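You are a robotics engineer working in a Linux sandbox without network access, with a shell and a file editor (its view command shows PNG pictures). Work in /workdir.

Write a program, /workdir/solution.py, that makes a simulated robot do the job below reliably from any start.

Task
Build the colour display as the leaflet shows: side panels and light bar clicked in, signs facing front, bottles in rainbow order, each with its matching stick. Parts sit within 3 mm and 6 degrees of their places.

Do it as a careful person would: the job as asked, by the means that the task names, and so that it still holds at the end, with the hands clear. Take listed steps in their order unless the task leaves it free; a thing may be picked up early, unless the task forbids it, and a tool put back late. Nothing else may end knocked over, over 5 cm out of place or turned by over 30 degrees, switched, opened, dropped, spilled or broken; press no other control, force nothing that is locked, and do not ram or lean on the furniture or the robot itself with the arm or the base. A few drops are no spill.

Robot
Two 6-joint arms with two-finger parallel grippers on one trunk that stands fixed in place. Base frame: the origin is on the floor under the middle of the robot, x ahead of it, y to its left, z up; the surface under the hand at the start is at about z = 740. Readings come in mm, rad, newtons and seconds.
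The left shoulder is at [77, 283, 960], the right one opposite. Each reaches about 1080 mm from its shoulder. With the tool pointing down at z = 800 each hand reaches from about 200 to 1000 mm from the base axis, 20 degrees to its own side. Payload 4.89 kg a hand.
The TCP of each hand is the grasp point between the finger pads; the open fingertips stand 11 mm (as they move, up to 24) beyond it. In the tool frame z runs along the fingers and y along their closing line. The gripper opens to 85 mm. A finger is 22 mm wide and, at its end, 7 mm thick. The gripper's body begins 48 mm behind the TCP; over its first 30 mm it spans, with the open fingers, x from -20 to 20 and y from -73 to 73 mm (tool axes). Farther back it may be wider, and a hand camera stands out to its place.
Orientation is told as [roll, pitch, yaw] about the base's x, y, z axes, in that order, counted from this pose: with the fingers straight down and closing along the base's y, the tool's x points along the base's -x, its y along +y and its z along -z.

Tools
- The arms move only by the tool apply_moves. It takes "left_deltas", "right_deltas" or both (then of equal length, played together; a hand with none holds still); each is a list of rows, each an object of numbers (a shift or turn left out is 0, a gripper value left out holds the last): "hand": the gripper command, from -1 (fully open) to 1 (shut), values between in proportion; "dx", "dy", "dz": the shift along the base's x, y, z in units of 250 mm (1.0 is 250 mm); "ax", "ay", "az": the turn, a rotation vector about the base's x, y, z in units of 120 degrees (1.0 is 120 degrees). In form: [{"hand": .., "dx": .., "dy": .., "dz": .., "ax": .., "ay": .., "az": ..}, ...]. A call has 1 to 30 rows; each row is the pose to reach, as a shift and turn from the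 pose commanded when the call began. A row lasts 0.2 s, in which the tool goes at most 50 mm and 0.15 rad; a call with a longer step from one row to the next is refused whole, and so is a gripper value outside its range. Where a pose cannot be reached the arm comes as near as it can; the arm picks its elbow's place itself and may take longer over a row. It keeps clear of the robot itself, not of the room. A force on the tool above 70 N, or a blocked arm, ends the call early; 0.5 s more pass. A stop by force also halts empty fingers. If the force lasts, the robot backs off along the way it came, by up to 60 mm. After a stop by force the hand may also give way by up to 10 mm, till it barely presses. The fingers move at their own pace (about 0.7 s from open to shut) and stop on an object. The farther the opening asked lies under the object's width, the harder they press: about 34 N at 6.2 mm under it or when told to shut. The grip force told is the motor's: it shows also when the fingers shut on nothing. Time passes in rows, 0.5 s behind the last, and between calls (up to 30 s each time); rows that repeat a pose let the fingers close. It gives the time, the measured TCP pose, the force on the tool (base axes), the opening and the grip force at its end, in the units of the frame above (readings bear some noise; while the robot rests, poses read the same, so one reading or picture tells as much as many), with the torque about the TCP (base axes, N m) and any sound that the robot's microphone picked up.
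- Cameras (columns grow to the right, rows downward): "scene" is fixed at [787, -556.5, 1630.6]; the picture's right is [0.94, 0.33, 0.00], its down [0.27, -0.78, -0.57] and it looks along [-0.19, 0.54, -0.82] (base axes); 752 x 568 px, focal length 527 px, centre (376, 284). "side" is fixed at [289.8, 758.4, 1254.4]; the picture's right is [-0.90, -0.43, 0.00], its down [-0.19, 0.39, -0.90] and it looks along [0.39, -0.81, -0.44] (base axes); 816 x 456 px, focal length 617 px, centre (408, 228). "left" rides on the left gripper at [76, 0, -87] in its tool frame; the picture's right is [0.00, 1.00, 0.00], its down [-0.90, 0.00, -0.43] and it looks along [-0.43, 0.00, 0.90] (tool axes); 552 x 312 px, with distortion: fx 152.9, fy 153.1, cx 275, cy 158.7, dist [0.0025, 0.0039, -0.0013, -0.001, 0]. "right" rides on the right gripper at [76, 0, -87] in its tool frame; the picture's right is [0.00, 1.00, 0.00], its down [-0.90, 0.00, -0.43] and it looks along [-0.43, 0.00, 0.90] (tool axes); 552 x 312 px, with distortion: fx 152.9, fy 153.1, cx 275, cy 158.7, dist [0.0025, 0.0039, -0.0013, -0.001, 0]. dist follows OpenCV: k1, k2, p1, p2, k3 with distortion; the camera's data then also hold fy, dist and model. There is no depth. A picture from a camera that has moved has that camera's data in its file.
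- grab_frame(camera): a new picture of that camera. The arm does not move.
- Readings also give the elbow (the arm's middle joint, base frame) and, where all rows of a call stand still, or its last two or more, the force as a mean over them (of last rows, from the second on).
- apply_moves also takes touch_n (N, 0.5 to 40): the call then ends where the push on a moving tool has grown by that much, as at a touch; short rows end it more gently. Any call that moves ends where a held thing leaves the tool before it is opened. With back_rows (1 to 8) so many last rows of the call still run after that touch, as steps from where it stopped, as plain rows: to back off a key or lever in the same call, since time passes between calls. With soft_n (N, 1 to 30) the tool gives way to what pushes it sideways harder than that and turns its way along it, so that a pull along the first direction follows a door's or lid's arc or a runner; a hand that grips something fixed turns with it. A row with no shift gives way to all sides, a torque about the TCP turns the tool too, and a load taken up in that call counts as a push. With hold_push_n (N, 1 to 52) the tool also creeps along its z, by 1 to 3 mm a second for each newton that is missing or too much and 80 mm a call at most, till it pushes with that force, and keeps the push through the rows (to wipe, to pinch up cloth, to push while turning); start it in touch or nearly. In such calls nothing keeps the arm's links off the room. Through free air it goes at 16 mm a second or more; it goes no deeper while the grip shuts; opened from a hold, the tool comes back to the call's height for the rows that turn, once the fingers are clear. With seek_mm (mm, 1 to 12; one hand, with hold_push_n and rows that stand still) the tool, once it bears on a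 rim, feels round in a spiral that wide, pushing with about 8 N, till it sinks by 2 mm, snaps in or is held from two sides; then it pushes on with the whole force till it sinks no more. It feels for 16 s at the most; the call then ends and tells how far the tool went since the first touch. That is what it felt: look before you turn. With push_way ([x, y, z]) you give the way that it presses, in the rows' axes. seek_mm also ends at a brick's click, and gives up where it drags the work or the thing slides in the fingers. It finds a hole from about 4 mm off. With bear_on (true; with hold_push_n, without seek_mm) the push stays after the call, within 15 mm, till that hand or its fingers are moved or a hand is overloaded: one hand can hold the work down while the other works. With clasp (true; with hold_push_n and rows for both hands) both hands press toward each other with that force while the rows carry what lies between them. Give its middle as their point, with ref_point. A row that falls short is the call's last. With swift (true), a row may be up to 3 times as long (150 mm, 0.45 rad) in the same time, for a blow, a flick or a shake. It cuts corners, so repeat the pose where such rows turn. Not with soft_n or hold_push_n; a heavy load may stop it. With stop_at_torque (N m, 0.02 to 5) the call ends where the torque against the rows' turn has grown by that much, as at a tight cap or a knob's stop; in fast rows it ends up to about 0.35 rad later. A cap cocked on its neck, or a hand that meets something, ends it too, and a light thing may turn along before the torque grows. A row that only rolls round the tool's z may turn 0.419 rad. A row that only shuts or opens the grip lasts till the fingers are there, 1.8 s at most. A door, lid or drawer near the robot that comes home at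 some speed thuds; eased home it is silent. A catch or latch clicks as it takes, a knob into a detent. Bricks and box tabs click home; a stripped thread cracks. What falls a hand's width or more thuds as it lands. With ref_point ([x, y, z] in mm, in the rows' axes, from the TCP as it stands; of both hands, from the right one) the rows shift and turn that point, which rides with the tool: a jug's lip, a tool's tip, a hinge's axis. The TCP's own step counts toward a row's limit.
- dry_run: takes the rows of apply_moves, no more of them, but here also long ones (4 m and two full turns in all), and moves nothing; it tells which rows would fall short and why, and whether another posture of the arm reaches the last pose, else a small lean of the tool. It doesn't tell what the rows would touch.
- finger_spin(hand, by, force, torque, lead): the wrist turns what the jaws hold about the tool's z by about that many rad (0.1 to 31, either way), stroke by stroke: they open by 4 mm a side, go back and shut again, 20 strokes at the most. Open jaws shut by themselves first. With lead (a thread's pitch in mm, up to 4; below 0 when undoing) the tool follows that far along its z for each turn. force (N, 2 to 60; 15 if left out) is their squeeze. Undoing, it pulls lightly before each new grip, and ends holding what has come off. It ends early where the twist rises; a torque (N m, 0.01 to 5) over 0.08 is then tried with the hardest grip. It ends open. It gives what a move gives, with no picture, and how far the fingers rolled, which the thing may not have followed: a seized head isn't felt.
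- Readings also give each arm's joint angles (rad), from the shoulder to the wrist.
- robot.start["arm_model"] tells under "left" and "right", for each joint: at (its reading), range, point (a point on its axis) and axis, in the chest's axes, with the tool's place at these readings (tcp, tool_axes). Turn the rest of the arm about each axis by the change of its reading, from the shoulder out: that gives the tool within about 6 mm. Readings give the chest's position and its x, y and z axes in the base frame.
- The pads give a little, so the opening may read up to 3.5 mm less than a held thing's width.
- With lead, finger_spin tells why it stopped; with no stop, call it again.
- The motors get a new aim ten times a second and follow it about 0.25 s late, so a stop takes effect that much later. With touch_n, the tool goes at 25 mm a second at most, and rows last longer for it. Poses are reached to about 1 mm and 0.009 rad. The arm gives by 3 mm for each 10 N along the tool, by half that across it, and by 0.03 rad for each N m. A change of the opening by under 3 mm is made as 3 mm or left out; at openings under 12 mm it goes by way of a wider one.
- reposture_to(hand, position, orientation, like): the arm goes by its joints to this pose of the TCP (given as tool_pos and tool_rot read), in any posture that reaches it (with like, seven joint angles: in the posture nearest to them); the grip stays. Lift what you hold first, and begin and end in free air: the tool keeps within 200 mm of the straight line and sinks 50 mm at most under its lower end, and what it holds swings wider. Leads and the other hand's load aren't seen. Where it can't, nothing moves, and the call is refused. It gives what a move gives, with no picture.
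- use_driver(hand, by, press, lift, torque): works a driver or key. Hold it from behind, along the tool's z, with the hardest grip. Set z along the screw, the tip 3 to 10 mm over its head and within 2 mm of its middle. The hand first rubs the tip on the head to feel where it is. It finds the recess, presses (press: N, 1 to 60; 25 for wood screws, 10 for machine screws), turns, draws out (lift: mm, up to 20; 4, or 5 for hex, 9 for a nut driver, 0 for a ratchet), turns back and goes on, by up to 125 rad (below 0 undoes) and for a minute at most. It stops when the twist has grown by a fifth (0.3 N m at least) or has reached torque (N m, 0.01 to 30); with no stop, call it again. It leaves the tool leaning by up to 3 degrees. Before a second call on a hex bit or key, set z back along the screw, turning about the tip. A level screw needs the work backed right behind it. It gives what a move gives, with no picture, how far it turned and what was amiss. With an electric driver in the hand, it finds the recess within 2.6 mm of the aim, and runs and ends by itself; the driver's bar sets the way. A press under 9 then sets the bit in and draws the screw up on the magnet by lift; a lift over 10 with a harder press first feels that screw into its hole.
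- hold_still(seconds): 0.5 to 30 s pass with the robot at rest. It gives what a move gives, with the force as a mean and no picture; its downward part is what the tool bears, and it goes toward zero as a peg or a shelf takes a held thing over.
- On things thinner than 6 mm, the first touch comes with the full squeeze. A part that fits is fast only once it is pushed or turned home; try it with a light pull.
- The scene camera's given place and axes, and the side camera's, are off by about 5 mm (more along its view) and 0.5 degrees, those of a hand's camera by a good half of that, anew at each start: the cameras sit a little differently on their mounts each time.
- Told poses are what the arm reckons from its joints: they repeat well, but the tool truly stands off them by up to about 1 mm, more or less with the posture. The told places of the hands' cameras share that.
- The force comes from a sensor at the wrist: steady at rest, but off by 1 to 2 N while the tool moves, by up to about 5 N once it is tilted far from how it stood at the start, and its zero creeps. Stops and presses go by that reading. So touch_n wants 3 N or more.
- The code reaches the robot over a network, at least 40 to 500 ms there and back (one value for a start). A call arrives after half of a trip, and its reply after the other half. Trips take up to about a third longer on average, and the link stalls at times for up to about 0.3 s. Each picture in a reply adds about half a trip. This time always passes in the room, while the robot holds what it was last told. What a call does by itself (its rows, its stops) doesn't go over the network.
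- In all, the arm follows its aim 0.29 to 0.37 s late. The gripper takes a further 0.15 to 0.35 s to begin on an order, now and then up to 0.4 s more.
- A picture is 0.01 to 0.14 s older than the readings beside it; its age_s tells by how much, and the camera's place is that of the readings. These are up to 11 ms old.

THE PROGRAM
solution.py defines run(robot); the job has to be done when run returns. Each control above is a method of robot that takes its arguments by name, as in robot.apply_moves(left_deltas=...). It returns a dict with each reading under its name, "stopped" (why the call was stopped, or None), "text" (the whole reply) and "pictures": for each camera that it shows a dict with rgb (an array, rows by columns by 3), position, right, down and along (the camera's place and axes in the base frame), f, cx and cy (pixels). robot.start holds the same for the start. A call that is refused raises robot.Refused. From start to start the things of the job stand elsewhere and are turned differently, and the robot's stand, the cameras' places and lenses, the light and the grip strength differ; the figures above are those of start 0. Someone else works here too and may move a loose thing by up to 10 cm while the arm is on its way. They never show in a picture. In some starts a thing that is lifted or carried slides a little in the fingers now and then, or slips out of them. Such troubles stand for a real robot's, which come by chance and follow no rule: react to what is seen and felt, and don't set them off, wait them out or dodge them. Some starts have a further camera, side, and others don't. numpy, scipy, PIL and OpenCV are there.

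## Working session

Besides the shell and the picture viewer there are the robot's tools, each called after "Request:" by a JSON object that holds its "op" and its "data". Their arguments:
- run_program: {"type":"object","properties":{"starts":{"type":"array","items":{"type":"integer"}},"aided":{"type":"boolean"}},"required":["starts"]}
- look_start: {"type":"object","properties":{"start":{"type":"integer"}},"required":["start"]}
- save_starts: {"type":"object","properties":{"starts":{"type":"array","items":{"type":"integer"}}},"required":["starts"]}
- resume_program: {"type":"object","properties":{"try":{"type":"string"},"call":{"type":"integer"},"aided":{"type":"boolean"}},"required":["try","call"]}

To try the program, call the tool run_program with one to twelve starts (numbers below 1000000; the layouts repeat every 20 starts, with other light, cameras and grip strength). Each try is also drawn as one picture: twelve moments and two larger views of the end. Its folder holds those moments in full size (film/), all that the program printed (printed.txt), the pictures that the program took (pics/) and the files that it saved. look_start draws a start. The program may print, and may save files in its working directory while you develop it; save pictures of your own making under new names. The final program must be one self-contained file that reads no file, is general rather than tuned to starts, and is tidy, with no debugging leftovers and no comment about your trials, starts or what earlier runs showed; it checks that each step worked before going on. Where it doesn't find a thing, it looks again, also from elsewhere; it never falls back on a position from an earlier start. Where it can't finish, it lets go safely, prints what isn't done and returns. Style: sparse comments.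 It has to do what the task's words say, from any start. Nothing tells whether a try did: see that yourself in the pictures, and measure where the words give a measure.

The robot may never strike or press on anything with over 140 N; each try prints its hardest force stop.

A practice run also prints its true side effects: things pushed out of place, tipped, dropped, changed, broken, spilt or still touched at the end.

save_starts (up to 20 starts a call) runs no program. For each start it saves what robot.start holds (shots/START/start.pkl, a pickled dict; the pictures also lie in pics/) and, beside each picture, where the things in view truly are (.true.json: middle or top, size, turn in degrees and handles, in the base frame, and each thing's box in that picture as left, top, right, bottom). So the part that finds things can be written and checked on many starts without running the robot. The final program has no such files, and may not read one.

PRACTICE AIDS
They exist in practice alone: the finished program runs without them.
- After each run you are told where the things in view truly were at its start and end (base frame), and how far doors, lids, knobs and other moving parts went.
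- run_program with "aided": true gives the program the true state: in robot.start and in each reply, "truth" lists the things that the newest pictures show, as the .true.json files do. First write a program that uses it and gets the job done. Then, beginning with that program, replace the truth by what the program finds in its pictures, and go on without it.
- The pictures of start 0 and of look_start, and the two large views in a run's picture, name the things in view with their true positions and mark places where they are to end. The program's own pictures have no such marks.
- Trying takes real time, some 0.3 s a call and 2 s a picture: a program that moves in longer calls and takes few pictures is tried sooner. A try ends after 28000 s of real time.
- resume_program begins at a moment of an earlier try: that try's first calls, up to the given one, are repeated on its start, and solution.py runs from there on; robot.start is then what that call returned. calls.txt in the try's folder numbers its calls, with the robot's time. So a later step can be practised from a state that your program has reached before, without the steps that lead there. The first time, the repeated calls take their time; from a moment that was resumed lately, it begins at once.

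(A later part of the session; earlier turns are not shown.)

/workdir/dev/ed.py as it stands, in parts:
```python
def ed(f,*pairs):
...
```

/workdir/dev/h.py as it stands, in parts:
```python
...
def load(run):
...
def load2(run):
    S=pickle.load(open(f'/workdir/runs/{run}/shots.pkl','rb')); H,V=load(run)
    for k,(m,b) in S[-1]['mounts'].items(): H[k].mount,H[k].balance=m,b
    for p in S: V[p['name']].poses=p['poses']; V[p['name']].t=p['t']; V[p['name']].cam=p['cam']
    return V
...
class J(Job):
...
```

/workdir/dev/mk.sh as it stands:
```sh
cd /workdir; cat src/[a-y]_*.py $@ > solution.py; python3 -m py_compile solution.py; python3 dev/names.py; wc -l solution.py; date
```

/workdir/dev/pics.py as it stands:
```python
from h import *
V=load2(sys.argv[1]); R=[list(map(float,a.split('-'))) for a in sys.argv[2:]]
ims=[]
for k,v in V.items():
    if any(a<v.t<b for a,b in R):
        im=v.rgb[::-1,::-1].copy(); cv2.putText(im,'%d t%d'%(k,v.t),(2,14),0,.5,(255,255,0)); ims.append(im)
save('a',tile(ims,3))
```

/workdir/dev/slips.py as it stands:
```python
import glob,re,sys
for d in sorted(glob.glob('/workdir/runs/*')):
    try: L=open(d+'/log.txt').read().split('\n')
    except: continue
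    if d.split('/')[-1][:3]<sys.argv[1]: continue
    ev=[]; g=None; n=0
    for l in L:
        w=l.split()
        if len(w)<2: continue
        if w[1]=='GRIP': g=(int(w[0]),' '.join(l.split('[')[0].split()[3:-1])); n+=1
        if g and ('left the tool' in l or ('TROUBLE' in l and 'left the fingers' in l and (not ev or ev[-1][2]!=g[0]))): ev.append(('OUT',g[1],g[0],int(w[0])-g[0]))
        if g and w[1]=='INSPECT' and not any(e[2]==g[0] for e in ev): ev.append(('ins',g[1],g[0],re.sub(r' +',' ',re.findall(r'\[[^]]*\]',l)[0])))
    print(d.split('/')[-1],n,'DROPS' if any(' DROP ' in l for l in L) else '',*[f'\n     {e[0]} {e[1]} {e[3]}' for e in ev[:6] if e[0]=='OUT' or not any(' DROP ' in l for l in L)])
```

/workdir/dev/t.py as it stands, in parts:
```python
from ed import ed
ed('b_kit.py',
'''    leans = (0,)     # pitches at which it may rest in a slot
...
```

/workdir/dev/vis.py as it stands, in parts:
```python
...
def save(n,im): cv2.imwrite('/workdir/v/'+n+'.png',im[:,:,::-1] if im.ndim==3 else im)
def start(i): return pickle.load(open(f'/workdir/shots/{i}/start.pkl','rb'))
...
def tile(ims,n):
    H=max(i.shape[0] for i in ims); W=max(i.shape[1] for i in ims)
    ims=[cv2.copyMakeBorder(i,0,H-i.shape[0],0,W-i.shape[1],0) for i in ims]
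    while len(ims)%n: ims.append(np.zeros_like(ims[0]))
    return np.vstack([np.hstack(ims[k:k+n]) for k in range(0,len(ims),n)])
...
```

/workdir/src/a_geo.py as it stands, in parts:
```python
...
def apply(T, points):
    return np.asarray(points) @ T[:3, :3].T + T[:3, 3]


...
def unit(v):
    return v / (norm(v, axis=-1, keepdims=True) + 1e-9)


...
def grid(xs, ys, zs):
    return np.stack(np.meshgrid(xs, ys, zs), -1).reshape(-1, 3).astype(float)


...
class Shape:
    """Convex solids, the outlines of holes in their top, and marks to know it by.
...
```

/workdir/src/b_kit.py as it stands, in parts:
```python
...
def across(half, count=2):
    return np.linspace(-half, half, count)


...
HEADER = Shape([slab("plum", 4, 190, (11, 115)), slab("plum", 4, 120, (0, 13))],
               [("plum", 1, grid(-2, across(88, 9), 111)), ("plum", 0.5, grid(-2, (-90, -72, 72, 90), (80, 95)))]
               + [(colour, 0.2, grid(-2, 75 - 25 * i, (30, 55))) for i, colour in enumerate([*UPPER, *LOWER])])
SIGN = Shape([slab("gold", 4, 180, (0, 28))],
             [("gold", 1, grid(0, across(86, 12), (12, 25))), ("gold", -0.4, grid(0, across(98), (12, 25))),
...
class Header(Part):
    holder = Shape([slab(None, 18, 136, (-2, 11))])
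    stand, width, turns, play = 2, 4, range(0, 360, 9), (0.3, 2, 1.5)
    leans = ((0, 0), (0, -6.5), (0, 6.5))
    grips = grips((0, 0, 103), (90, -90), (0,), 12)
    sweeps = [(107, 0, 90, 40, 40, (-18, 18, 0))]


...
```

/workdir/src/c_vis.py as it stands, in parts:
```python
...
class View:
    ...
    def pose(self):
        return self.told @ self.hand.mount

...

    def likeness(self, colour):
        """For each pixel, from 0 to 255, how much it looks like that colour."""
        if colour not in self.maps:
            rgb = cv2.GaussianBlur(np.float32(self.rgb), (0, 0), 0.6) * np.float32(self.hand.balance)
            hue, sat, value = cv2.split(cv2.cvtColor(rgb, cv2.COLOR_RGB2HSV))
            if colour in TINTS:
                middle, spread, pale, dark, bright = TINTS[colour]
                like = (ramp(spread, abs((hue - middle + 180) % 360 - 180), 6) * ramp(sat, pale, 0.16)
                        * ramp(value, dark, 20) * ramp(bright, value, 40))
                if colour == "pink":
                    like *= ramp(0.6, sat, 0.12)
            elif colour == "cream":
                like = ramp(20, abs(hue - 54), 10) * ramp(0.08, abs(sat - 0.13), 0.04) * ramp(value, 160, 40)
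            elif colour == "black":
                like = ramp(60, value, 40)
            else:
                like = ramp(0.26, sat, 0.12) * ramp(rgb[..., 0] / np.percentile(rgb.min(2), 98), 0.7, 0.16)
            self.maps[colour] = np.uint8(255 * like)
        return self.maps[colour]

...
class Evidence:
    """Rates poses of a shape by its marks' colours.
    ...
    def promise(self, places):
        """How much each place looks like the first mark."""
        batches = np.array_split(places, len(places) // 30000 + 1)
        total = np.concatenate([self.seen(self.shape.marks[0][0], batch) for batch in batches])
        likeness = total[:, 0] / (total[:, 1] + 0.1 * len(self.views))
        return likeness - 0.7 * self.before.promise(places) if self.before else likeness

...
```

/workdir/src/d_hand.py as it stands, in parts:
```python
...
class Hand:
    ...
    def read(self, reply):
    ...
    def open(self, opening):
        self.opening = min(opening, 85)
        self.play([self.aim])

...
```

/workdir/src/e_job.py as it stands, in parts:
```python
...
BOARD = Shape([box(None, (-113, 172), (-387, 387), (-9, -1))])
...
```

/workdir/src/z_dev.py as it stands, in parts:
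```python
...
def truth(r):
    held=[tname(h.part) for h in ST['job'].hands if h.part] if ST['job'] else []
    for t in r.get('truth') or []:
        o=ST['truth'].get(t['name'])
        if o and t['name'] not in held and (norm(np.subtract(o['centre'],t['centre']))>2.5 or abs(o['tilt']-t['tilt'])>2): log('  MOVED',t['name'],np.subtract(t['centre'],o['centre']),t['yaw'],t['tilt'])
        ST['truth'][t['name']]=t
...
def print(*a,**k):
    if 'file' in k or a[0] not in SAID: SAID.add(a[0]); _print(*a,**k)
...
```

```bash
cd /workdir/dev; python3 pics.py 035_start40 336-352; cp ../v/a.png ../v/a40.png; python3 pics.py 035_start47 364-378;  cp ../v/a.png ../v/a47.png; cat z_drop.py; cat res.py; python3 slips.py 015 | head -120
```

```text
# deliberate drops
DROP=dict(rng=None,left={},now=False,bad={})
_put=Job.put
def put(s,hand):
    if DROP['rng'] is None: DROP['rng']=np.random.default_rng(SEED+int(abs(s.base.pose[0,3])*1e4)%100000)
    p=hand.part; again=p in DROP['left']
    if not again: DROP['left'][p]=int(CHANCE.get(type(p).__name__,0)+DROP['rng'].random())
    if again: log('RECOVERED',p.name,err(p)); DROP['bad'][p]=0
    if DROP['left'][p]>0:
        if again:
            G=moved(p.home@hand.grip,22*UP)
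            if not hand.reaches(moved(G,60*UP),G): G=moved(G,(-60,-.3*G[1,3],25))
            s.travel(hand,G,exact=False); hand.source=hand.pose
        DROP['left'][p]-=1; DROP['now']=True
    return _put(s,hand)
Job.put=put
_follow=Hand.follow
def follow(s,path,exact=True):
    if not(DROP['now'] and s.part): return _follow(s,path,exact)
    DROP['now']=False; k=int(DROP['rng'].integers(1,max(2,min(len(path)-4,16)))); path=path[:k+4]; rows=s.rows(path)
    for r in rows[s.side+'_deltas'][k:]: r['hand']=1-(s.width+5)/42.5
    p=s.part; s.part=None; r=s.robot.apply_moves(**rows); s.aim=path[-1]; s.opening=s.width+5; s.read(r); p.pose=moved(s.pose@inv(s.grip),.3*gap(s.pose,s.source)[0]); log('DROP',p.name,rel(p))
    raise Failed('dropped')
Hand.follow=follow
_mount=Job.mount
def mount(s,p):
    DROP['bad'][p]=DROP['bad'].get(p,0)+1
    if DROP['bad'][p]>4: return False
    return _mount(s,p)
Job.mount=mount
"""usage: res.py RUN TIME BODYFILE -> builds solution.py that restores the job at the first picture at/after TIME and runs body(job)"""
import sys,pickle,base64,subprocess,re
run,t,body=sys.argv[1],float(sys.argv[2]),sys.argv[3]
S=pickle.load(open(f'/workdir/runs/{run}/shots.pkl','rb'))
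i=[k for k,p in enumerate(S) if p['t']>=t][0]; p=S[i]
calls=[l.split() for l in open(f'/workdir/runs/{run}/calls.txt') if 'grab_frame' in l]
print('shot',i,'t',p['t'],'call',min(calls,key=lambda c:abs(float(c[1])-p['t'])))
import os; F=pickle.load(open('/workdir/runs/%s/shots.pkl'%os.environ.get('FIRST',run),'rb'))
st=dict(poses={k:None if T is None else T.tolist() for k,T in p['poses'].items()},first={k:None if T is None else T.tolist() for k,T in F[22]['poses'].items()},mounts={k:(m.tolist(),b.tolist()) for k,(m,b) in p['mounts'].items()},truth=p['truth'],blob=base64.b64encode(pickle.dumps({k:F[k] for k in (7,8,9,10,11,17,18,19,20,21)})).decode())
open('/tmp/z_res.py','w').write('''
SAVED=%r
def build(s):
    ST['job']=s; ST['truth']={t['name']:t for t in SAVED['truth']}
    for q in [s.base]+s.parts: q.pose=None if SAVED['poses'][q.name] is None else np.array(SAVED['poses'][q.name]); q.found=q.pose is not None and norm(q.pose[:3,3]-np.array(SAVED['first'][q.name])[:3,3])<5
    for q in s.parts:
        q.home=np.array(SAVED['first'][q.name])
        if isinstance(q.holder,Shape): s.holders.append((q.holder,np.array(SAVED['first'][q.name])))
        if q.pose is not None and q.in_seat(): s.done.add(q)
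    s.board=[(BOARD,np.array(SAVED['first']['base']))]
    for h in s.hands:
        h.mount,h.balance=map(np.array,SAVED['mounts'][h.side]); h.opening=h.width; h.settle()
    H={h.side:h for h in s.hands}; F=pickle.loads(__import__('base64').b64decode(SAVED['blob'])); vs=[]
    for k in (7,8,9,10,11,17,18,19,20,21):
        p=F[k]; p['rgb']=cv2.imdecode(np.frombuffer(p['rgb'],np.uint8),1)[...,::-1]; vs.append(View(p,H[p['cam']],[(gripper(round(w)),P) for P,w in p['hands'].values()]))
    s.first_sight=vs,[(q.shape,np.array(SAVED['first'][q.name])) for q in [s.base]+s.parts]
    body(s,{q.name:q for q in s.parts})
Job.build=build
_hi=Hand.__init__
def hi(s,robot,side):
    robot.start.setdefault('arm_model',{'left':{'point':[[77,283,960]]},'right':{'point':[[77,-283,960]]}})
    if side+'_tool_pos' not in robot.start: robot.start.update(robot.hold_still(seconds=0.5))
    _hi(s,robot,side)
Hand.__init__=hi
'''%st+open(body).read())
subprocess.run(['bash','dev/mk.sh','src/z_dev.py','/tmp/z_res.py'])
015_start0 20  
     ins orange bottle [-2. -0. 79.2 0.5 -9.5 -0. ]
015_start13 20 
015_start2 22  
     ins front sign [ 0.6 -1.6 45.8 0. -0.8 90.1]
015_start9 20 
016_start1 0 
016_start10 0 
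016_start11 0 
016_start12 0 
016_start14 0 
016_start16 0 
016_start18 0 
016_start19 0 
016_start5 0 
016_start6 0 
016_start7 0 
016_start8 0 
017_start1 20 
017_start12 20  
     ins right side panel [ -3.9 0.2 71.7 -0.1 -10.6 -0. ]
017_start5 20  
     ins right side panel [-1.8 -0.2 81.3 -0.6 -8.6 0.2] 
     OUT light bar 2 
     OUT front sign 4
017_start6 20 
018_start1 0 
019_start13 1 DROPS
019_start3 1 DROPS
019_start4 1 DROPS
019_start9 1 DROPS
020_start13 47 DROPS
020_start3 33 DROPS
020_start4 19 DROPS 
     OUT left side panel 80
020_start9 22 DROPS 
     OUT right side panel 44 
     OUT right side panel 131
021_start20 0 
021_start25 0 
021_start27 0 
021_start28 0 
021_start30 0 
021_start31 0 
021_start34 21  
     OUT purple stick 4
021_start35 0 
021_start36 0 
021_start37 0 
021_start38 0 
021_start39 0 
022_start20 20  
     ins header sign [ 0.1 -0.3 128.3 0.1 -0.1 90.1]
022_start25 20 
022_start27 20  
     ins front sign [-0.1 -0.4 45.8 -1.1 -0.4 90.3]
022_start28 20 
022_start30 23  
     ins header sign [ 0.2 0.1 115.3 0.2 -0.1 90. ] 
     ins front sign [-0.3 -2.3 45.1 0.2 -1.6 89.9]
022_start31 20 
022_start35 20  
     OUT light bar 4
022_start36 16  
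     ins right side panel [-3.4 0.5 74.8 -0.6 -9.5 -0.1] 
     OUT shelf 2 
     ins green bottle [ 5. -0. 84.4 -0. -4.1 0. ]
023_start30 20  
     ins left side panel [-2. 0.4 73.6 -0.4 -9.6 -0.1]
023_start35 20 
023_start36 20 
023_start5 20  
     ins left side panel [-1.4 0.1 74. -0.5 -9. 0. ] 
     ins light bar [-0.1 0.1 41.6 -0.2 -0.2 89.8] 
     ins green stick [ 1.3 -0.4 72.3 0.7 -9.4 -0.2]
024_start35 3 DROPS
025_start35 2 DROPS
026_start35 1 DROPS
027_start35 1 DROPS
028_start35 20 DROPS 
     OUT front sign 6
029_start35 15 DROPS
030_start35 0 
031_start35 17 DROPS
032_start35 12 DROPS
033_start35 5 DROPS
034_start35 1 DROPS
035_start40 19  
     OUT header sign 4
035_start41 20 
035_start42 20 
035_start43 20  
     ins front sign [-0.2 -0.2 45.7 -0.7 -0.3 90.1]
035_start44 20  
     ins left side panel [-2.1 0.2 72.6 -0.5 -9.2 0. ] 
     ins front sign [-0.4 -0.4 44.7 -0.8 -0.1 90.1]
035_start46 20 
035_start47 22  
     ins right side panel [-3.2 0.3 90. -0.2 -9.7 -0.1] 
     OUT shelf 3 
     OUT header sign 4 
     ins front sign [ 0.3 -0.4 45.3 -0.4 1.1 -90.1]
035_start49 20  
     ins left side panel [-1.9 0.4 74.1 -0.5 -8.9 -0. ] 
     ins orange bottle [ -3.6 0. 67.6 -0.2 -11.6 -0. ]
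```

View /workdir/v/a40.png

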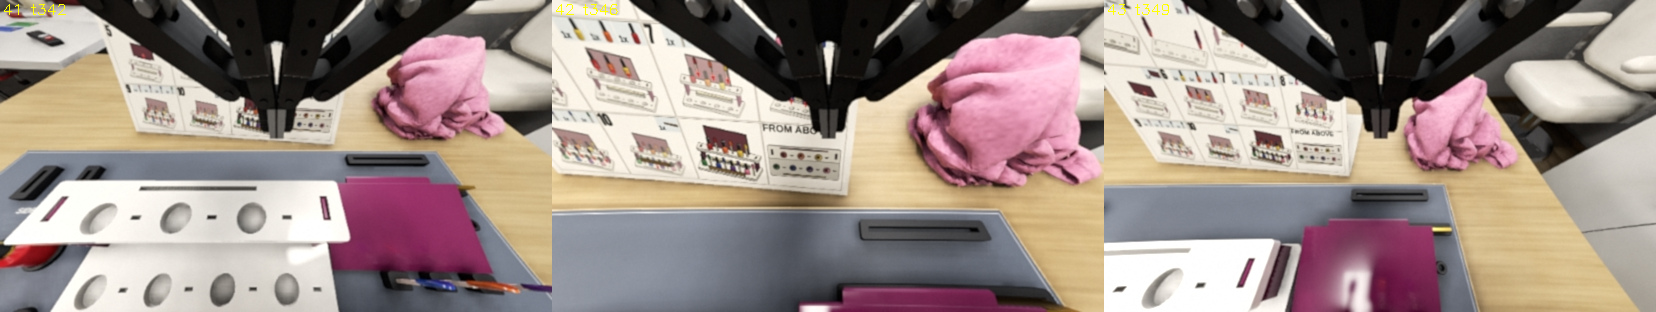

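View /workdir/v/a47.png

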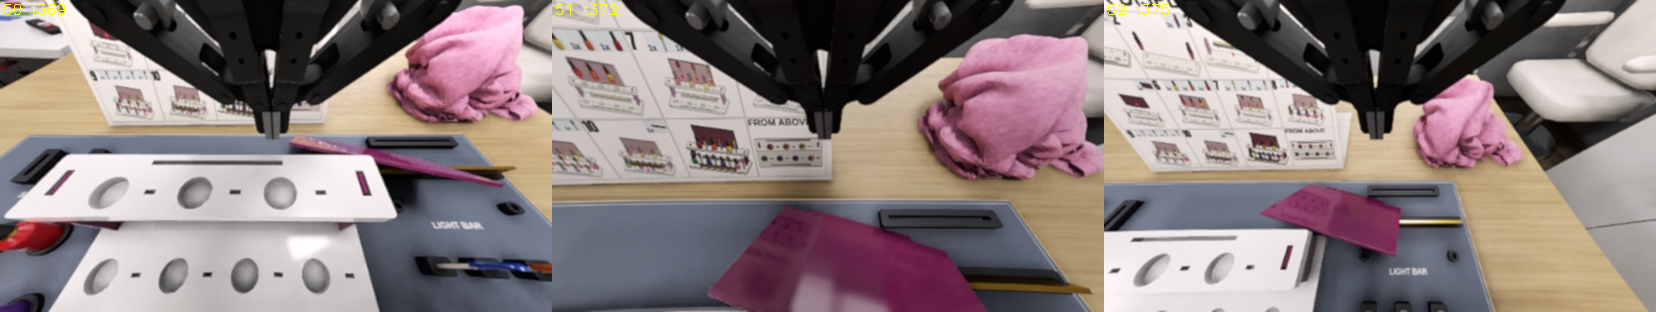

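```bash
cd /workdir/dev; python3 pics.py 035_start40 308-330 352-425; cat spots.py; python3 -c "import mujoco" ; grep -h "DAB header" ../runs/035_start4[1-4]/log.txt | head -5;  grep -h -A3 "GRIP right header" ../runs/035_start41/log.txt | cut -c1-200
```

```text
"""re-runs every seek's spot of a run offline"""
import sys,re; sys.path.insert(0,'dev')
exec(open('dev/h.py').read())
run=sys.argv[1]; V=load2(run); V0=load2(sys.argv[2]) if len(sys.argv)>2 and sys.argv[2]!='-' else V; first=V0[22].poses
want=[int(a) for a in sys.argv[3:]]
def mk(i):
    j=J.__new__(J); j.base=PARTS['base']; j.parts=[p for p in PARTS.values() if p is not j.base]
    for n,T in V[i].poses.items(): PARTS[n].pose=T
    j.holders=[(p.holder,first[p.name]) for p in j.parts if p.holder and first[p.name] is not None]; j.board=[(BOARD,first['base'])]; j.first_sight=[V0[k] for k in (7,8,9,10,11,17,18,19,20,21)],[(PARTS[n].shape,T) for n,T in first.items() if T is not None]
    for p in j.parts: p.home=first[p.name]
    return j
for l in open(f'runs/{run}/log.txt'):
    w=l.split()
    if len(w)>1 and w[1]=='SEEK': t0=int(w[0]); name=' '.join(w[2:])
    if len(w)>1 and w[1]=='SPOT' and int(w[0])>160 and (not want or int(w[0]) in want):
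        ids=[k for k,v in V.items() if t0<v.t<int(w[0])+.6]; j=mk(ids[0]); p=PARTS[name]; vs=[V[k] for k in ids]; t=time.time()
        o=[x for x in j.things(p) if x[0].marks]; f=sorted([f for f in [*j.standing(p,vs),*j.lying(p,vs)] if f[2]>.1 and j.buried(p,f[0])<.42],key=lambda f:-f[1]-f[2])
        print(w[0],name,ids[0],len(ids),'%.0fs'%(time.time()-t),(np.array(vs[-1].truth.get(name.replace(' ',' tester '),dict(centre=[0,0,0]))['centre'])-j.base.pose[:3,3]).round(),*['%s %d %.2f+%.2f'%(apply(inv(j.base.pose)@T,p.middle).round(),tilt(p.right_way_round(T,vs)),a,b) for T,a,b in f[:3]],sep=' | ')
281   DAB header sign [0. 0.] [-0.2  0.3  9.6  0.1  0.1  0. ] [-0.7 -0.1  0.4] ERR [ 0.2  0.1 -0.8] tilt 1/0.2
284   DAB header sign [ 0.  -0.6] [ 0.1 -0.6  9.5  0.  -0.1  0. ] [-1.1  0.2  1. ] ERR [ 1.4 -0.7  0.1] tilt 1/0.3
286   DAB header sign [0.2 1. ] [-0.   1.3  9.4  0.   0.1  0. ] [-0.8  0.5  0.6] ERR [ 0.4 -0.8  0. ] tilt 1/0.2
288   DAB header sign [-0.4 -0.8] [ 0.  -0.8  9.5  0.  -0.1  0. ] [-0.9  0.5  0.4] ERR [ 1.3 -0.9  0.1] tilt 1/0.3
291   DAB header sign [0.6 0.4] [ 0.9  0.2  0.1  0.  -0.1  0. ] [-0.5  0.   0.1] ERR [ 0.2  0.1 -0.3] tilt 1/0.3
271   GRIP right header sign 3.9 [ 149.3 -278.     1.7   -0.1   -0.8    0.1] [  0.2  -0.  115.    0.8  -0.1  90. ] ERR [ 0.7  0.2 -0.5] tilt 0/0.8
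276     fit follow_board white [41] [-0.3  0.  -0.  -0.   0.   0. ] 0.99
276     fit follow_board white [41] [ 0.1  0.2  0.1 -0.   0.  -0. ] 0.89
281   DAB header sign [0. 0.] [-0.2  0.3  9.6  0.1  0.1  0. ] [-0.7 -0.1  0.4] ERR [ 0.2  0.1 -0.8] tilt 1/0.2
```

View /workdir/v/a.png

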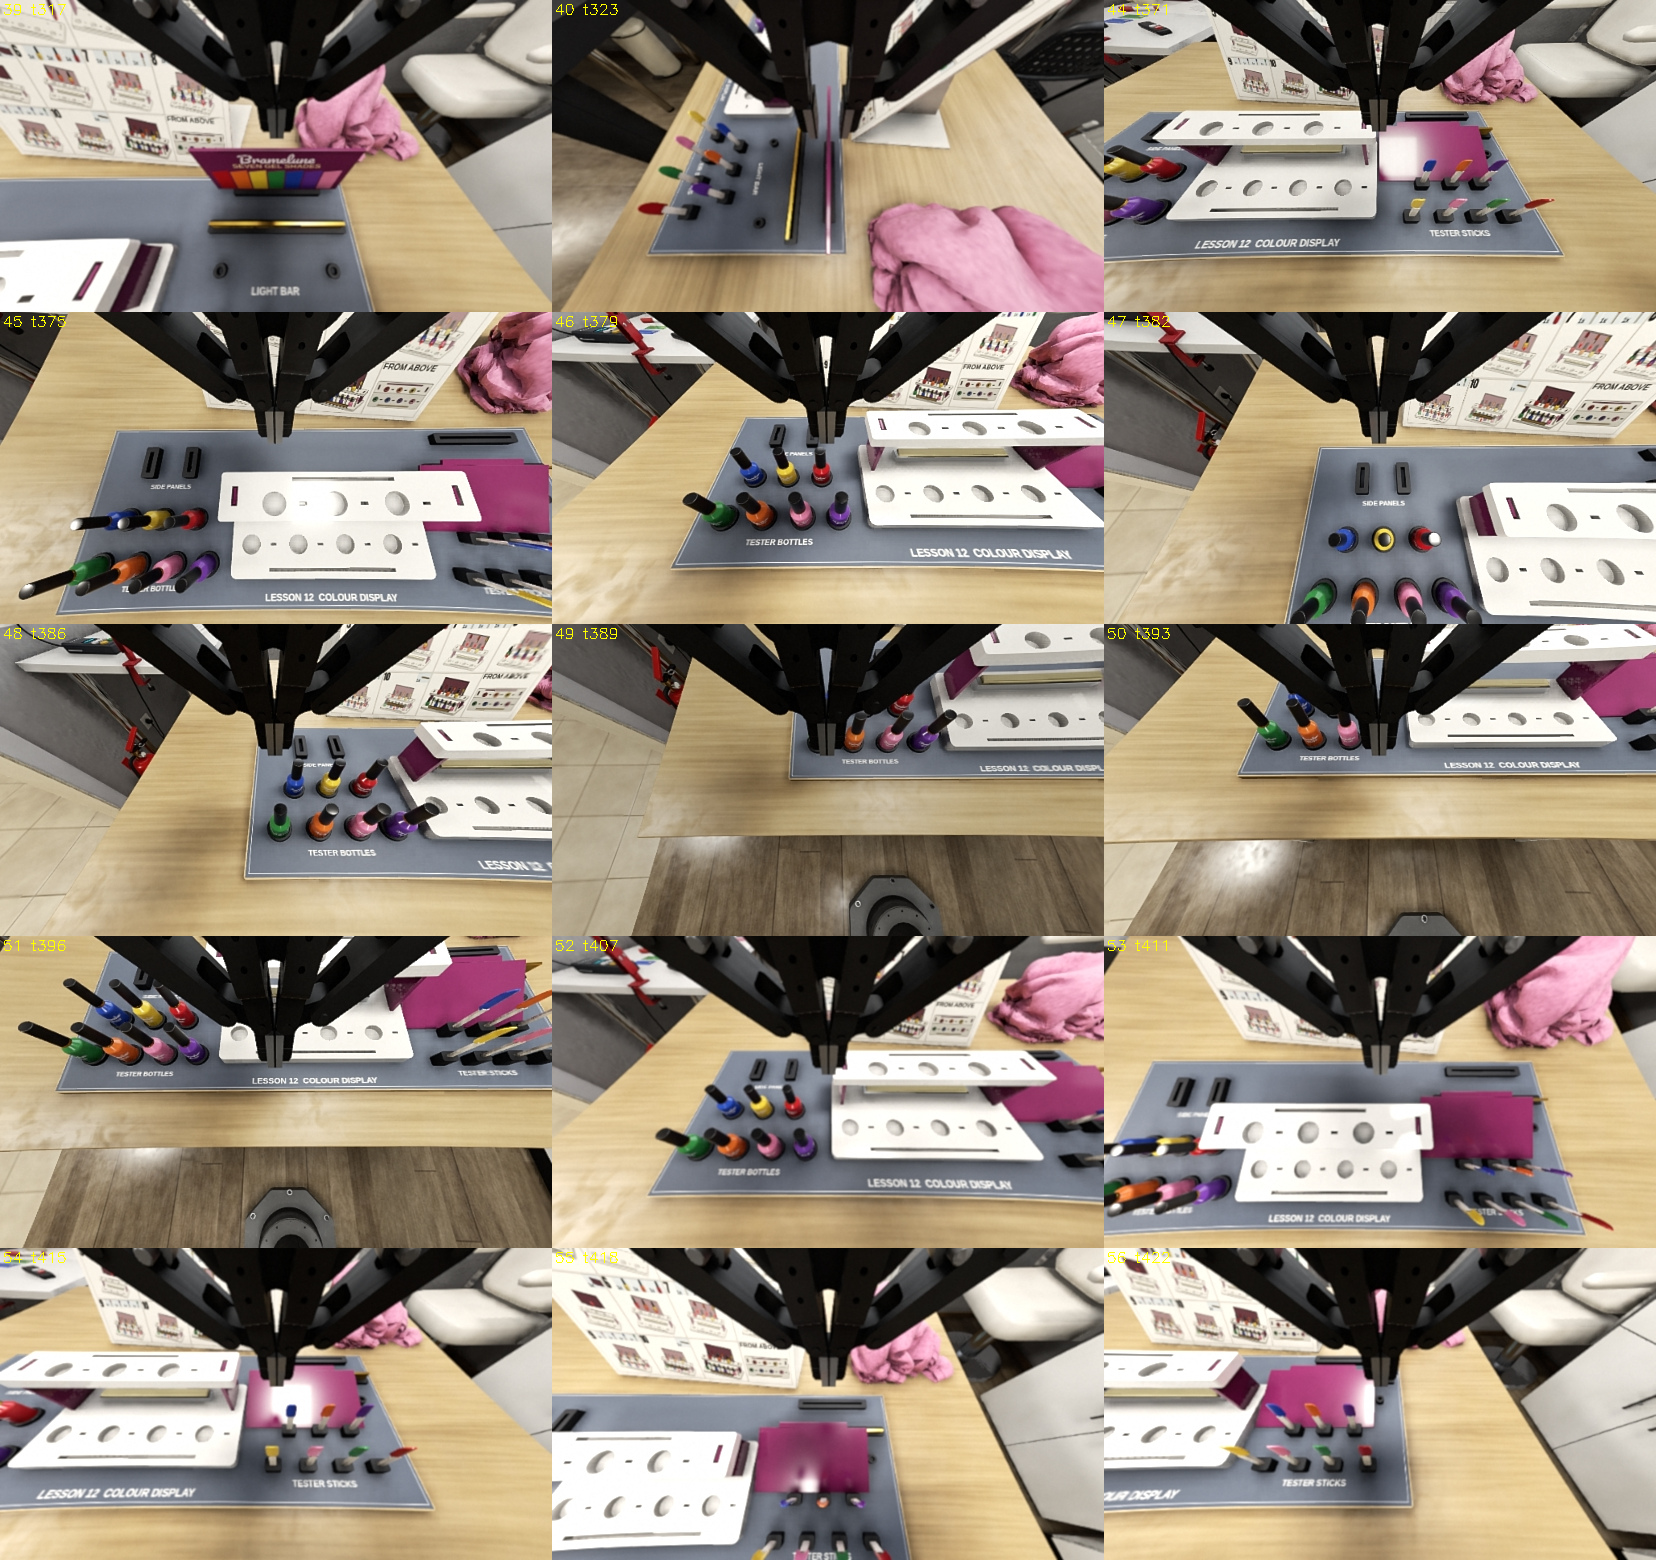

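```bash
cd /workdir; cat > /tmp/d.py <<'E'
import glob,json,numpy as np
seen={}
for d in sorted(glob.glob('shots/*'),key=lambda s:int(s.split('/')[1])):
    T={}
    for f in glob.glob(d+'/**/*.true.json',recursive=True):
        j=json.load(open(f)); j=j if isinstance(j,list) else j.get('things',j)
        for t in j: T[t['name']]=t
    if not T: continue
    b=[t for n,t in T.items() if 'base' in n][0]; c=np.array(b.get('centre',b.get('top')))
    print(d,[(n[:14],(np.array(t.get('centre',t.get('top')))-c*[1,1,0]-[0,0,740]).round().astype(int).tolist(),np.round(t['size']).astype(int).tolist()) for n,t in T.items() if not any(w in n for w in('tester','display','header'))])
E
python3 /tmp/d.py | cut -c1-330 | head -24
```

```text
Traceback (most recent call last):
  File "/tmp/d.py", line 9, in <module>
    b=[t for n,t in T.items() if 'base' in n][0]; c=np.array(b.get('centre',b.get('top')))
      ~~~~~~~~~~~~~~~~~~~~~~~~~~~~~~~~~~~~~~~^^^
IndexError: list index out of range
```

```bash
cd /workdir; sed -i "s/if 'base' in n\]\[0\]; c=np.array(b.get('centre',b.get('top')))/if 'shelf' in n][0]; c=np.array(b.get('centre',b.get('top')))-[132,0,0]/" /tmp/d.py; python3 /tmp/d.py | cut -c1-330 | head -24
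```

```text
shots/0 []
shots/1 []
shots/2 []
shots/3 []
shots/4 []
shots/5 []
shots/6 []
shots/7 []
shots/8 []
shots/9 []
shots/10 []
shots/11 []
shots/12 []
shots/13 []
shots/14 []
shots/15 []
shots/16 []
shots/17 []
shots/18 []
shots/19 []
shots/100 []
shots/101 []
shots/102 []
shots/103 []
```

```bash
cd /workdir/dev; python3 - <<'E'
from h import *
ims=[]
for s in range(20):
    p=pickle.load(open(f'../shots/{s}/start.pkl','rb'))['pictures']['scene']['rgb']
    im=cv2.resize(np.array(p,np.uint8),(376,284),interpolation=cv2.INTER_AREA); cv2.putText(im,str(s),(2,14),0,.5,(255,255,0)); ims.append(im)
save('a',tile(ims,5))
E
```

```text
(no output)
```

View /workdir/v/a.png

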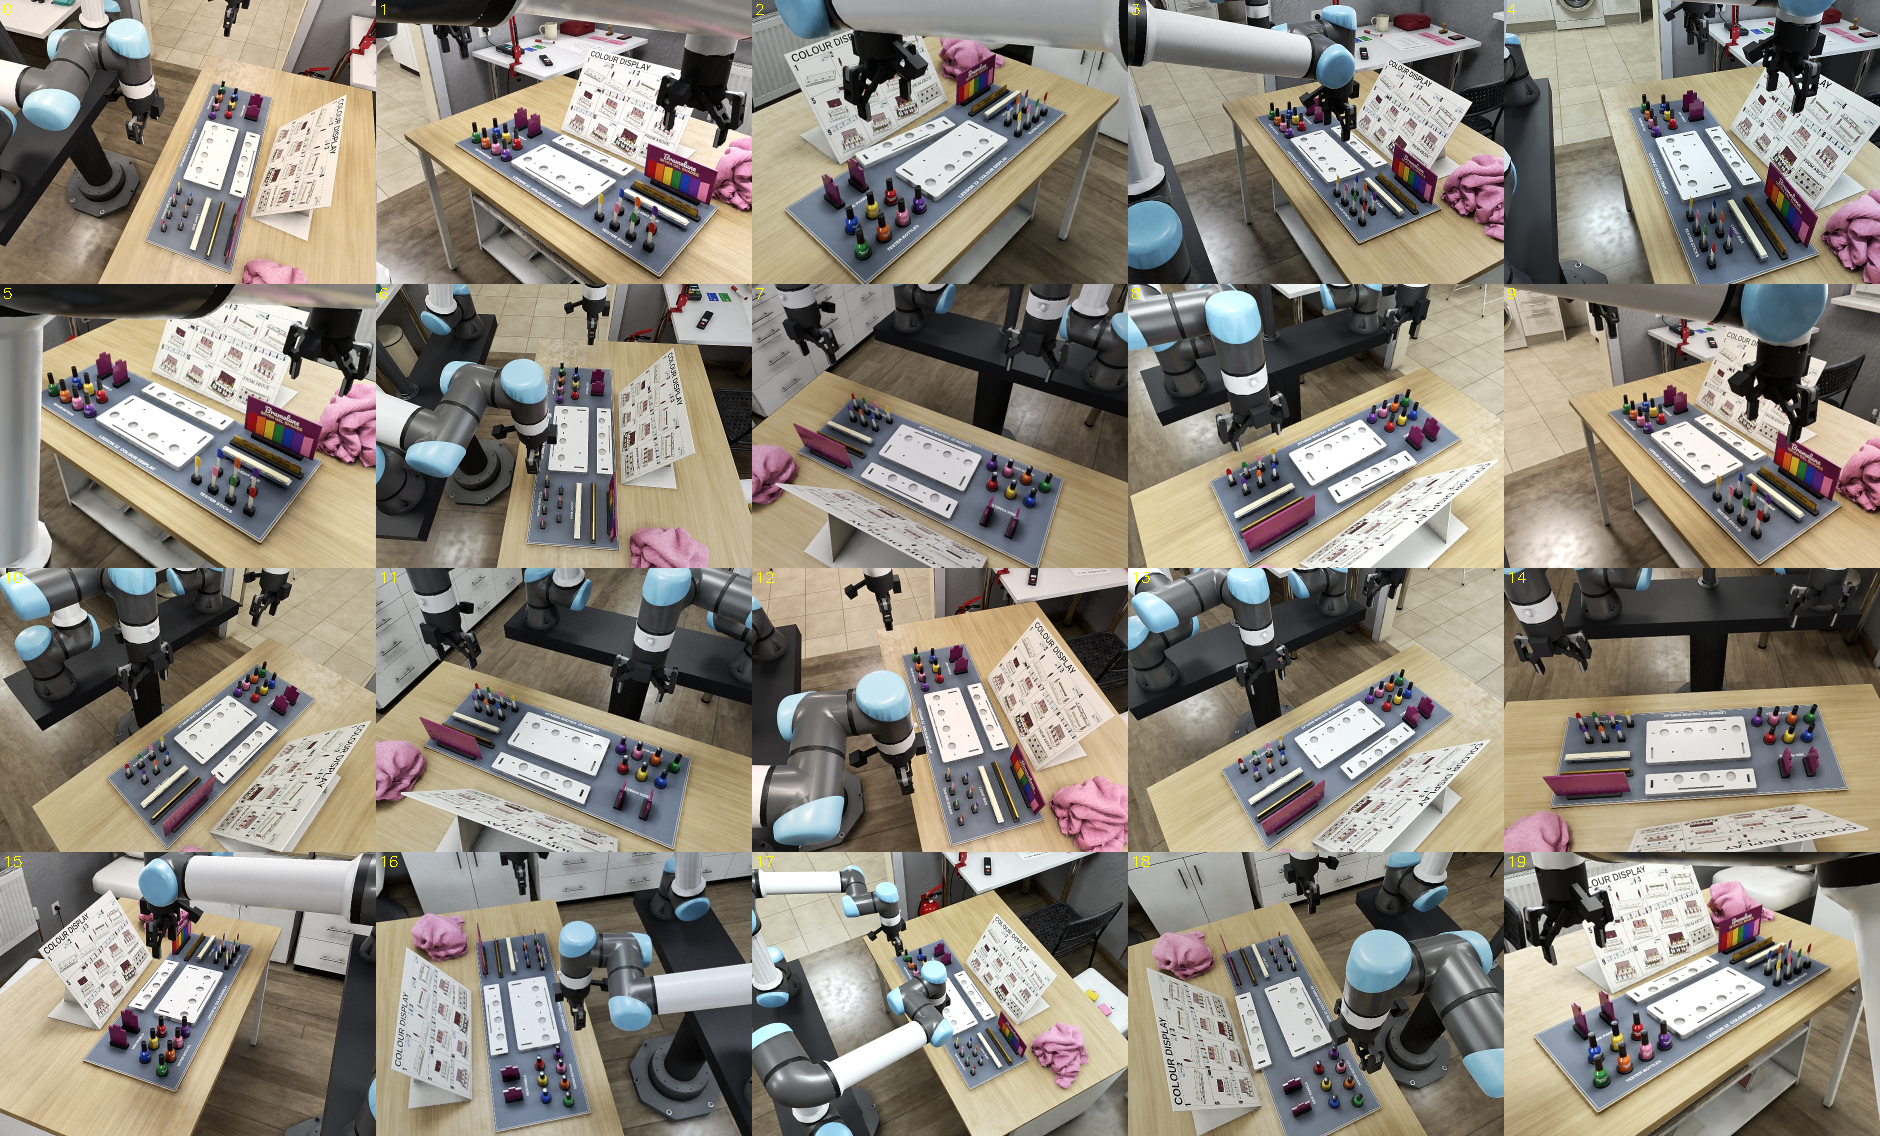

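```bash
cd /workdir; cp -r src /tmp/src_035; cat dev/ed.py; python3 - <<'E'
import sys; sys.path.insert(0,'dev')
from ed import ed
ed('b_kit.py','SIGN = Shape(','''HEADER_BACK = Shape(HEADER.solids, [
    ("plum", 1, grid(2, across(88, 7), (18, 48, 78, 108))), ("plum", -0.5, grid(2, across(107), (25, 63, 100))),
    ("plum", -0.5, grid(2, across(75, 3), (-10, 127)))])
SIGN = Shape(''',
'''    grips = grips((0, 0, 103), (90, -90), (0,), 12)
    sweeps = [(107, 0, 90, 40, 40, (-18, 18, 0))]
''','''    other_looks = (HEADER_BACK,)
    grips = grips((0, 0, 88), (90, -90), (0,), 12)
    sweeps = [(107, 0, 90, 40, 40, (-18, 18, 0))]

    def right_way_round(self, T, views):
        face_up, face_down = sorted([T, T @ pose(yaw=180)], key=lambda T: sum(v.facing(T, 0) for v in views))
        views = [v for v in views if v.facing(face_up, 0) < 0]
        plain = Evidence(HEADER_BACK, views, []).promise(apply(T, grid(0, across(40, 9), (25, 40, 55)))).mean()
        return face_down if plain > 0.3 else face_up
''')
ed('c_vis.py','''    def likeness(self, colour):''','''    def facing(self, T, axis):
        """The cosine between that axis of T and the way to the camera."""
        return unit(apply(inv(T), self.pose[:3, 3]))[axis]

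    def likeness(self, colour):''')
E
sed -i "s/vs\[-1\].truth.get(name.replace(' ',' tester '),dict(centre=\[0,0,0\]))/vs[-1].truth.get({'shelf':'upper display shelf','header sign':name}.get(name,name.replace(' ',' tester ')),dict(centre=[0,0,0]))/" dev/spots.py
python3 dev/spots.py 035_start40 - $(grep "SPOT header" runs/035_start40/log.txt | sed -n 2,5p | cut -d' ' -f1) & python3 dev/spots.py 035_start47 - 376 445 486 1714 1783 1824; wait
```

```text
def ed(f,*pairs):
    p='/workdir/src/'+f; s=open(p).read()
    for a,b in zip(pairs[::2],pairs[1::2]):
        if isinstance(a,tuple):
            assert s.count(a[0])==1,(s.count(a[0]),a[0]); i=s.index(a[0]); j=s.index(a[1],i+1) if a[1] else len(s); s=s[:i]+b+s[j:]
        else:
            assert s.count(a)==1,(s.count(a),a); s=s.replace(a,b)
    open(p,'w').write(s)
350 | header sign | 41 | 3 | 18s | [  45. -244.   18.] | [  24. -227.   69.] 89 0.34+0.37 | [  41. -199.   66.] 90 0.14+0.37 | [  -3. -146.   59.] 1 0.03+0.44
433 | header sign | 41 | 19 | 52s | [  45. -244.   18.] | [  45. -279.   20.] 111 0.15+0.37 | [  40. -197.   59.] 88 0.11+0.30 | [  17. -223.   59.] 2 0.08+0.26
477 | header sign | 60 | 3 | 17s | [  45. -244.   18.] | [  24. -227.   69.] 89 0.36+0.41 | [  16. -206.   81.] 0 0.07+0.43 | [  -2. -142.   59.] 0 0.02+0.44
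558 | header sign | 60 | 19 | 53s | [  45. -244.   18.] | [  42. -245.   27.] 92 0.32+0.45 | [  43. -283.   19.] 108 0.14+0.37 | [  39. -192.   73.] 89 0.06+0.31
376 | header sign | 50 | 3 | 18s | [ 104. -171.   40.] | [ 112. -183.   33.] 151 0.15+0.37 | [  89. -212.   59.] 2 0.06+0.34 | [ 103. -141.   62.] 90 0.05+0.32
445 | header sign | 50 | 19 | 49s | [ 104. -171.   40.] | [  98. -173.   45.] 62 0.12+0.34 | [  94. -184.   33.] 68 0.13+0.18 | [  81. -193.   60.] 1 0.05+0.26
486 | header sign | 69 | 3 | 18s | [ 104. -170.   40.] | [  92. -142.   44.] 90 0.09+0.36 | [ 103. -209.   23.] 25 0.09+0.32 | [  88. -214.   59.] 1 0.04+0.34
1714 | header sign | 251 | 3 | 18s | [ 154. -148.    9.] | [ 103. -148.   54.] 0 0.29+0.39 | [ 144. -189.   57.] 87 0.18+0.30 | [  88. -122.   60.] 0 0.04+0.37
1783 | header sign | 251 | 19 | 66s | [ 154. -148.    9.] | [ 155. -149.   10.] 89 0.76+0.63 | [ 155. -149.   10.] 89 0.77+0.63 | [ 142. -149.   21.] 86 0.25+0.19
1824 | header sign | 270 | 3 | 18s | [ 155. -147.    9.] | [ 104. -162.   53.] 179 0.19+0.34 | [ 148. -191.   61.] 88 0.15+0.27 | [  88. -119.   59.] 1 0.04+0.37
```

```bash
cd /workdir; cat > dev/hs.py <<'E'
import sys; sys.path.insert(0,'dev')
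exec(open('dev/h.py').read())
CACHE={}
def setup(run,ids,firstrun=None):
    for r in (run,firstrun or run):
        if r not in CACHE: CACHE[r]=load2(r)
    V,V0=CACHE[run],CACHE[firstrun or run]; first=V0[22].poses
    j=J.__new__(J); j.base=PARTS['base']; j.parts=[p for p in PARTS.values() if p is not j.base]
    for n,T in V[ids[0]].poses.items(): PARTS[n].pose=T
    j.holders=[(p.holder,first[p.name]) for p in j.parts if p.holder and first[p.name] is not None]; j.board=[(BOARD,first['base'])]; j.first_sight=[V0[k] for k in (7,8,9,10,11,17,18,19,20,21)],[(PARTS[n].shape,T) for n,T in first.items() if T is not None]
    for p in j.parts: p.home=first[p.name]
    return j,[V[k] for k in ids]
E
cat > /tmp/e.py <<'E'
exec(open('dev/hs.py').read())
p=PARTS['header sign']; ims=[]
for run,ids in (('035_start40',range(41,44)),('035_start47',range(50,53)),('035_start47',range(251,254))):
    j,vs=setup(run,ids); print(vs[-1].truth['header sign'])
    for v in vs: ims+=[v.rgb[::-1,::-1].copy()]
    for v in vs: ims+=[np.dstack([v.likeness('plum')]*3)[::-1,::-1].copy()]
save('a',tile([cv2.resize(i,None,fx=.7,fy=.7) for i in ims],3))
E
python3 /tmp/e.py
```

```text
{'name': 'header sign', 'centre': [743.0, -244.0, 767.0], 'size': [190.0, 4.0, 114.0], 'yaw': -90.0, 'tilt': 106, 'foot_top_z': [749.0, 785.0]}
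{'name': 'header sign', 'centre': [751.0, -171.0, 789.0], 'size': [190.0, 4.0, 114.0], 'yaw': -105.0, 'tilt': 47, 'foot_top_z': [748.0, 831.0]}
{'name': 'header sign', 'centre': [801.0, -148.0, 758.0], 'size': [190.0, 4.0, 114.0], 'yaw': -88.0, 'tilt': 90, 'foot_top_z': [749.0, 768.0]}
```

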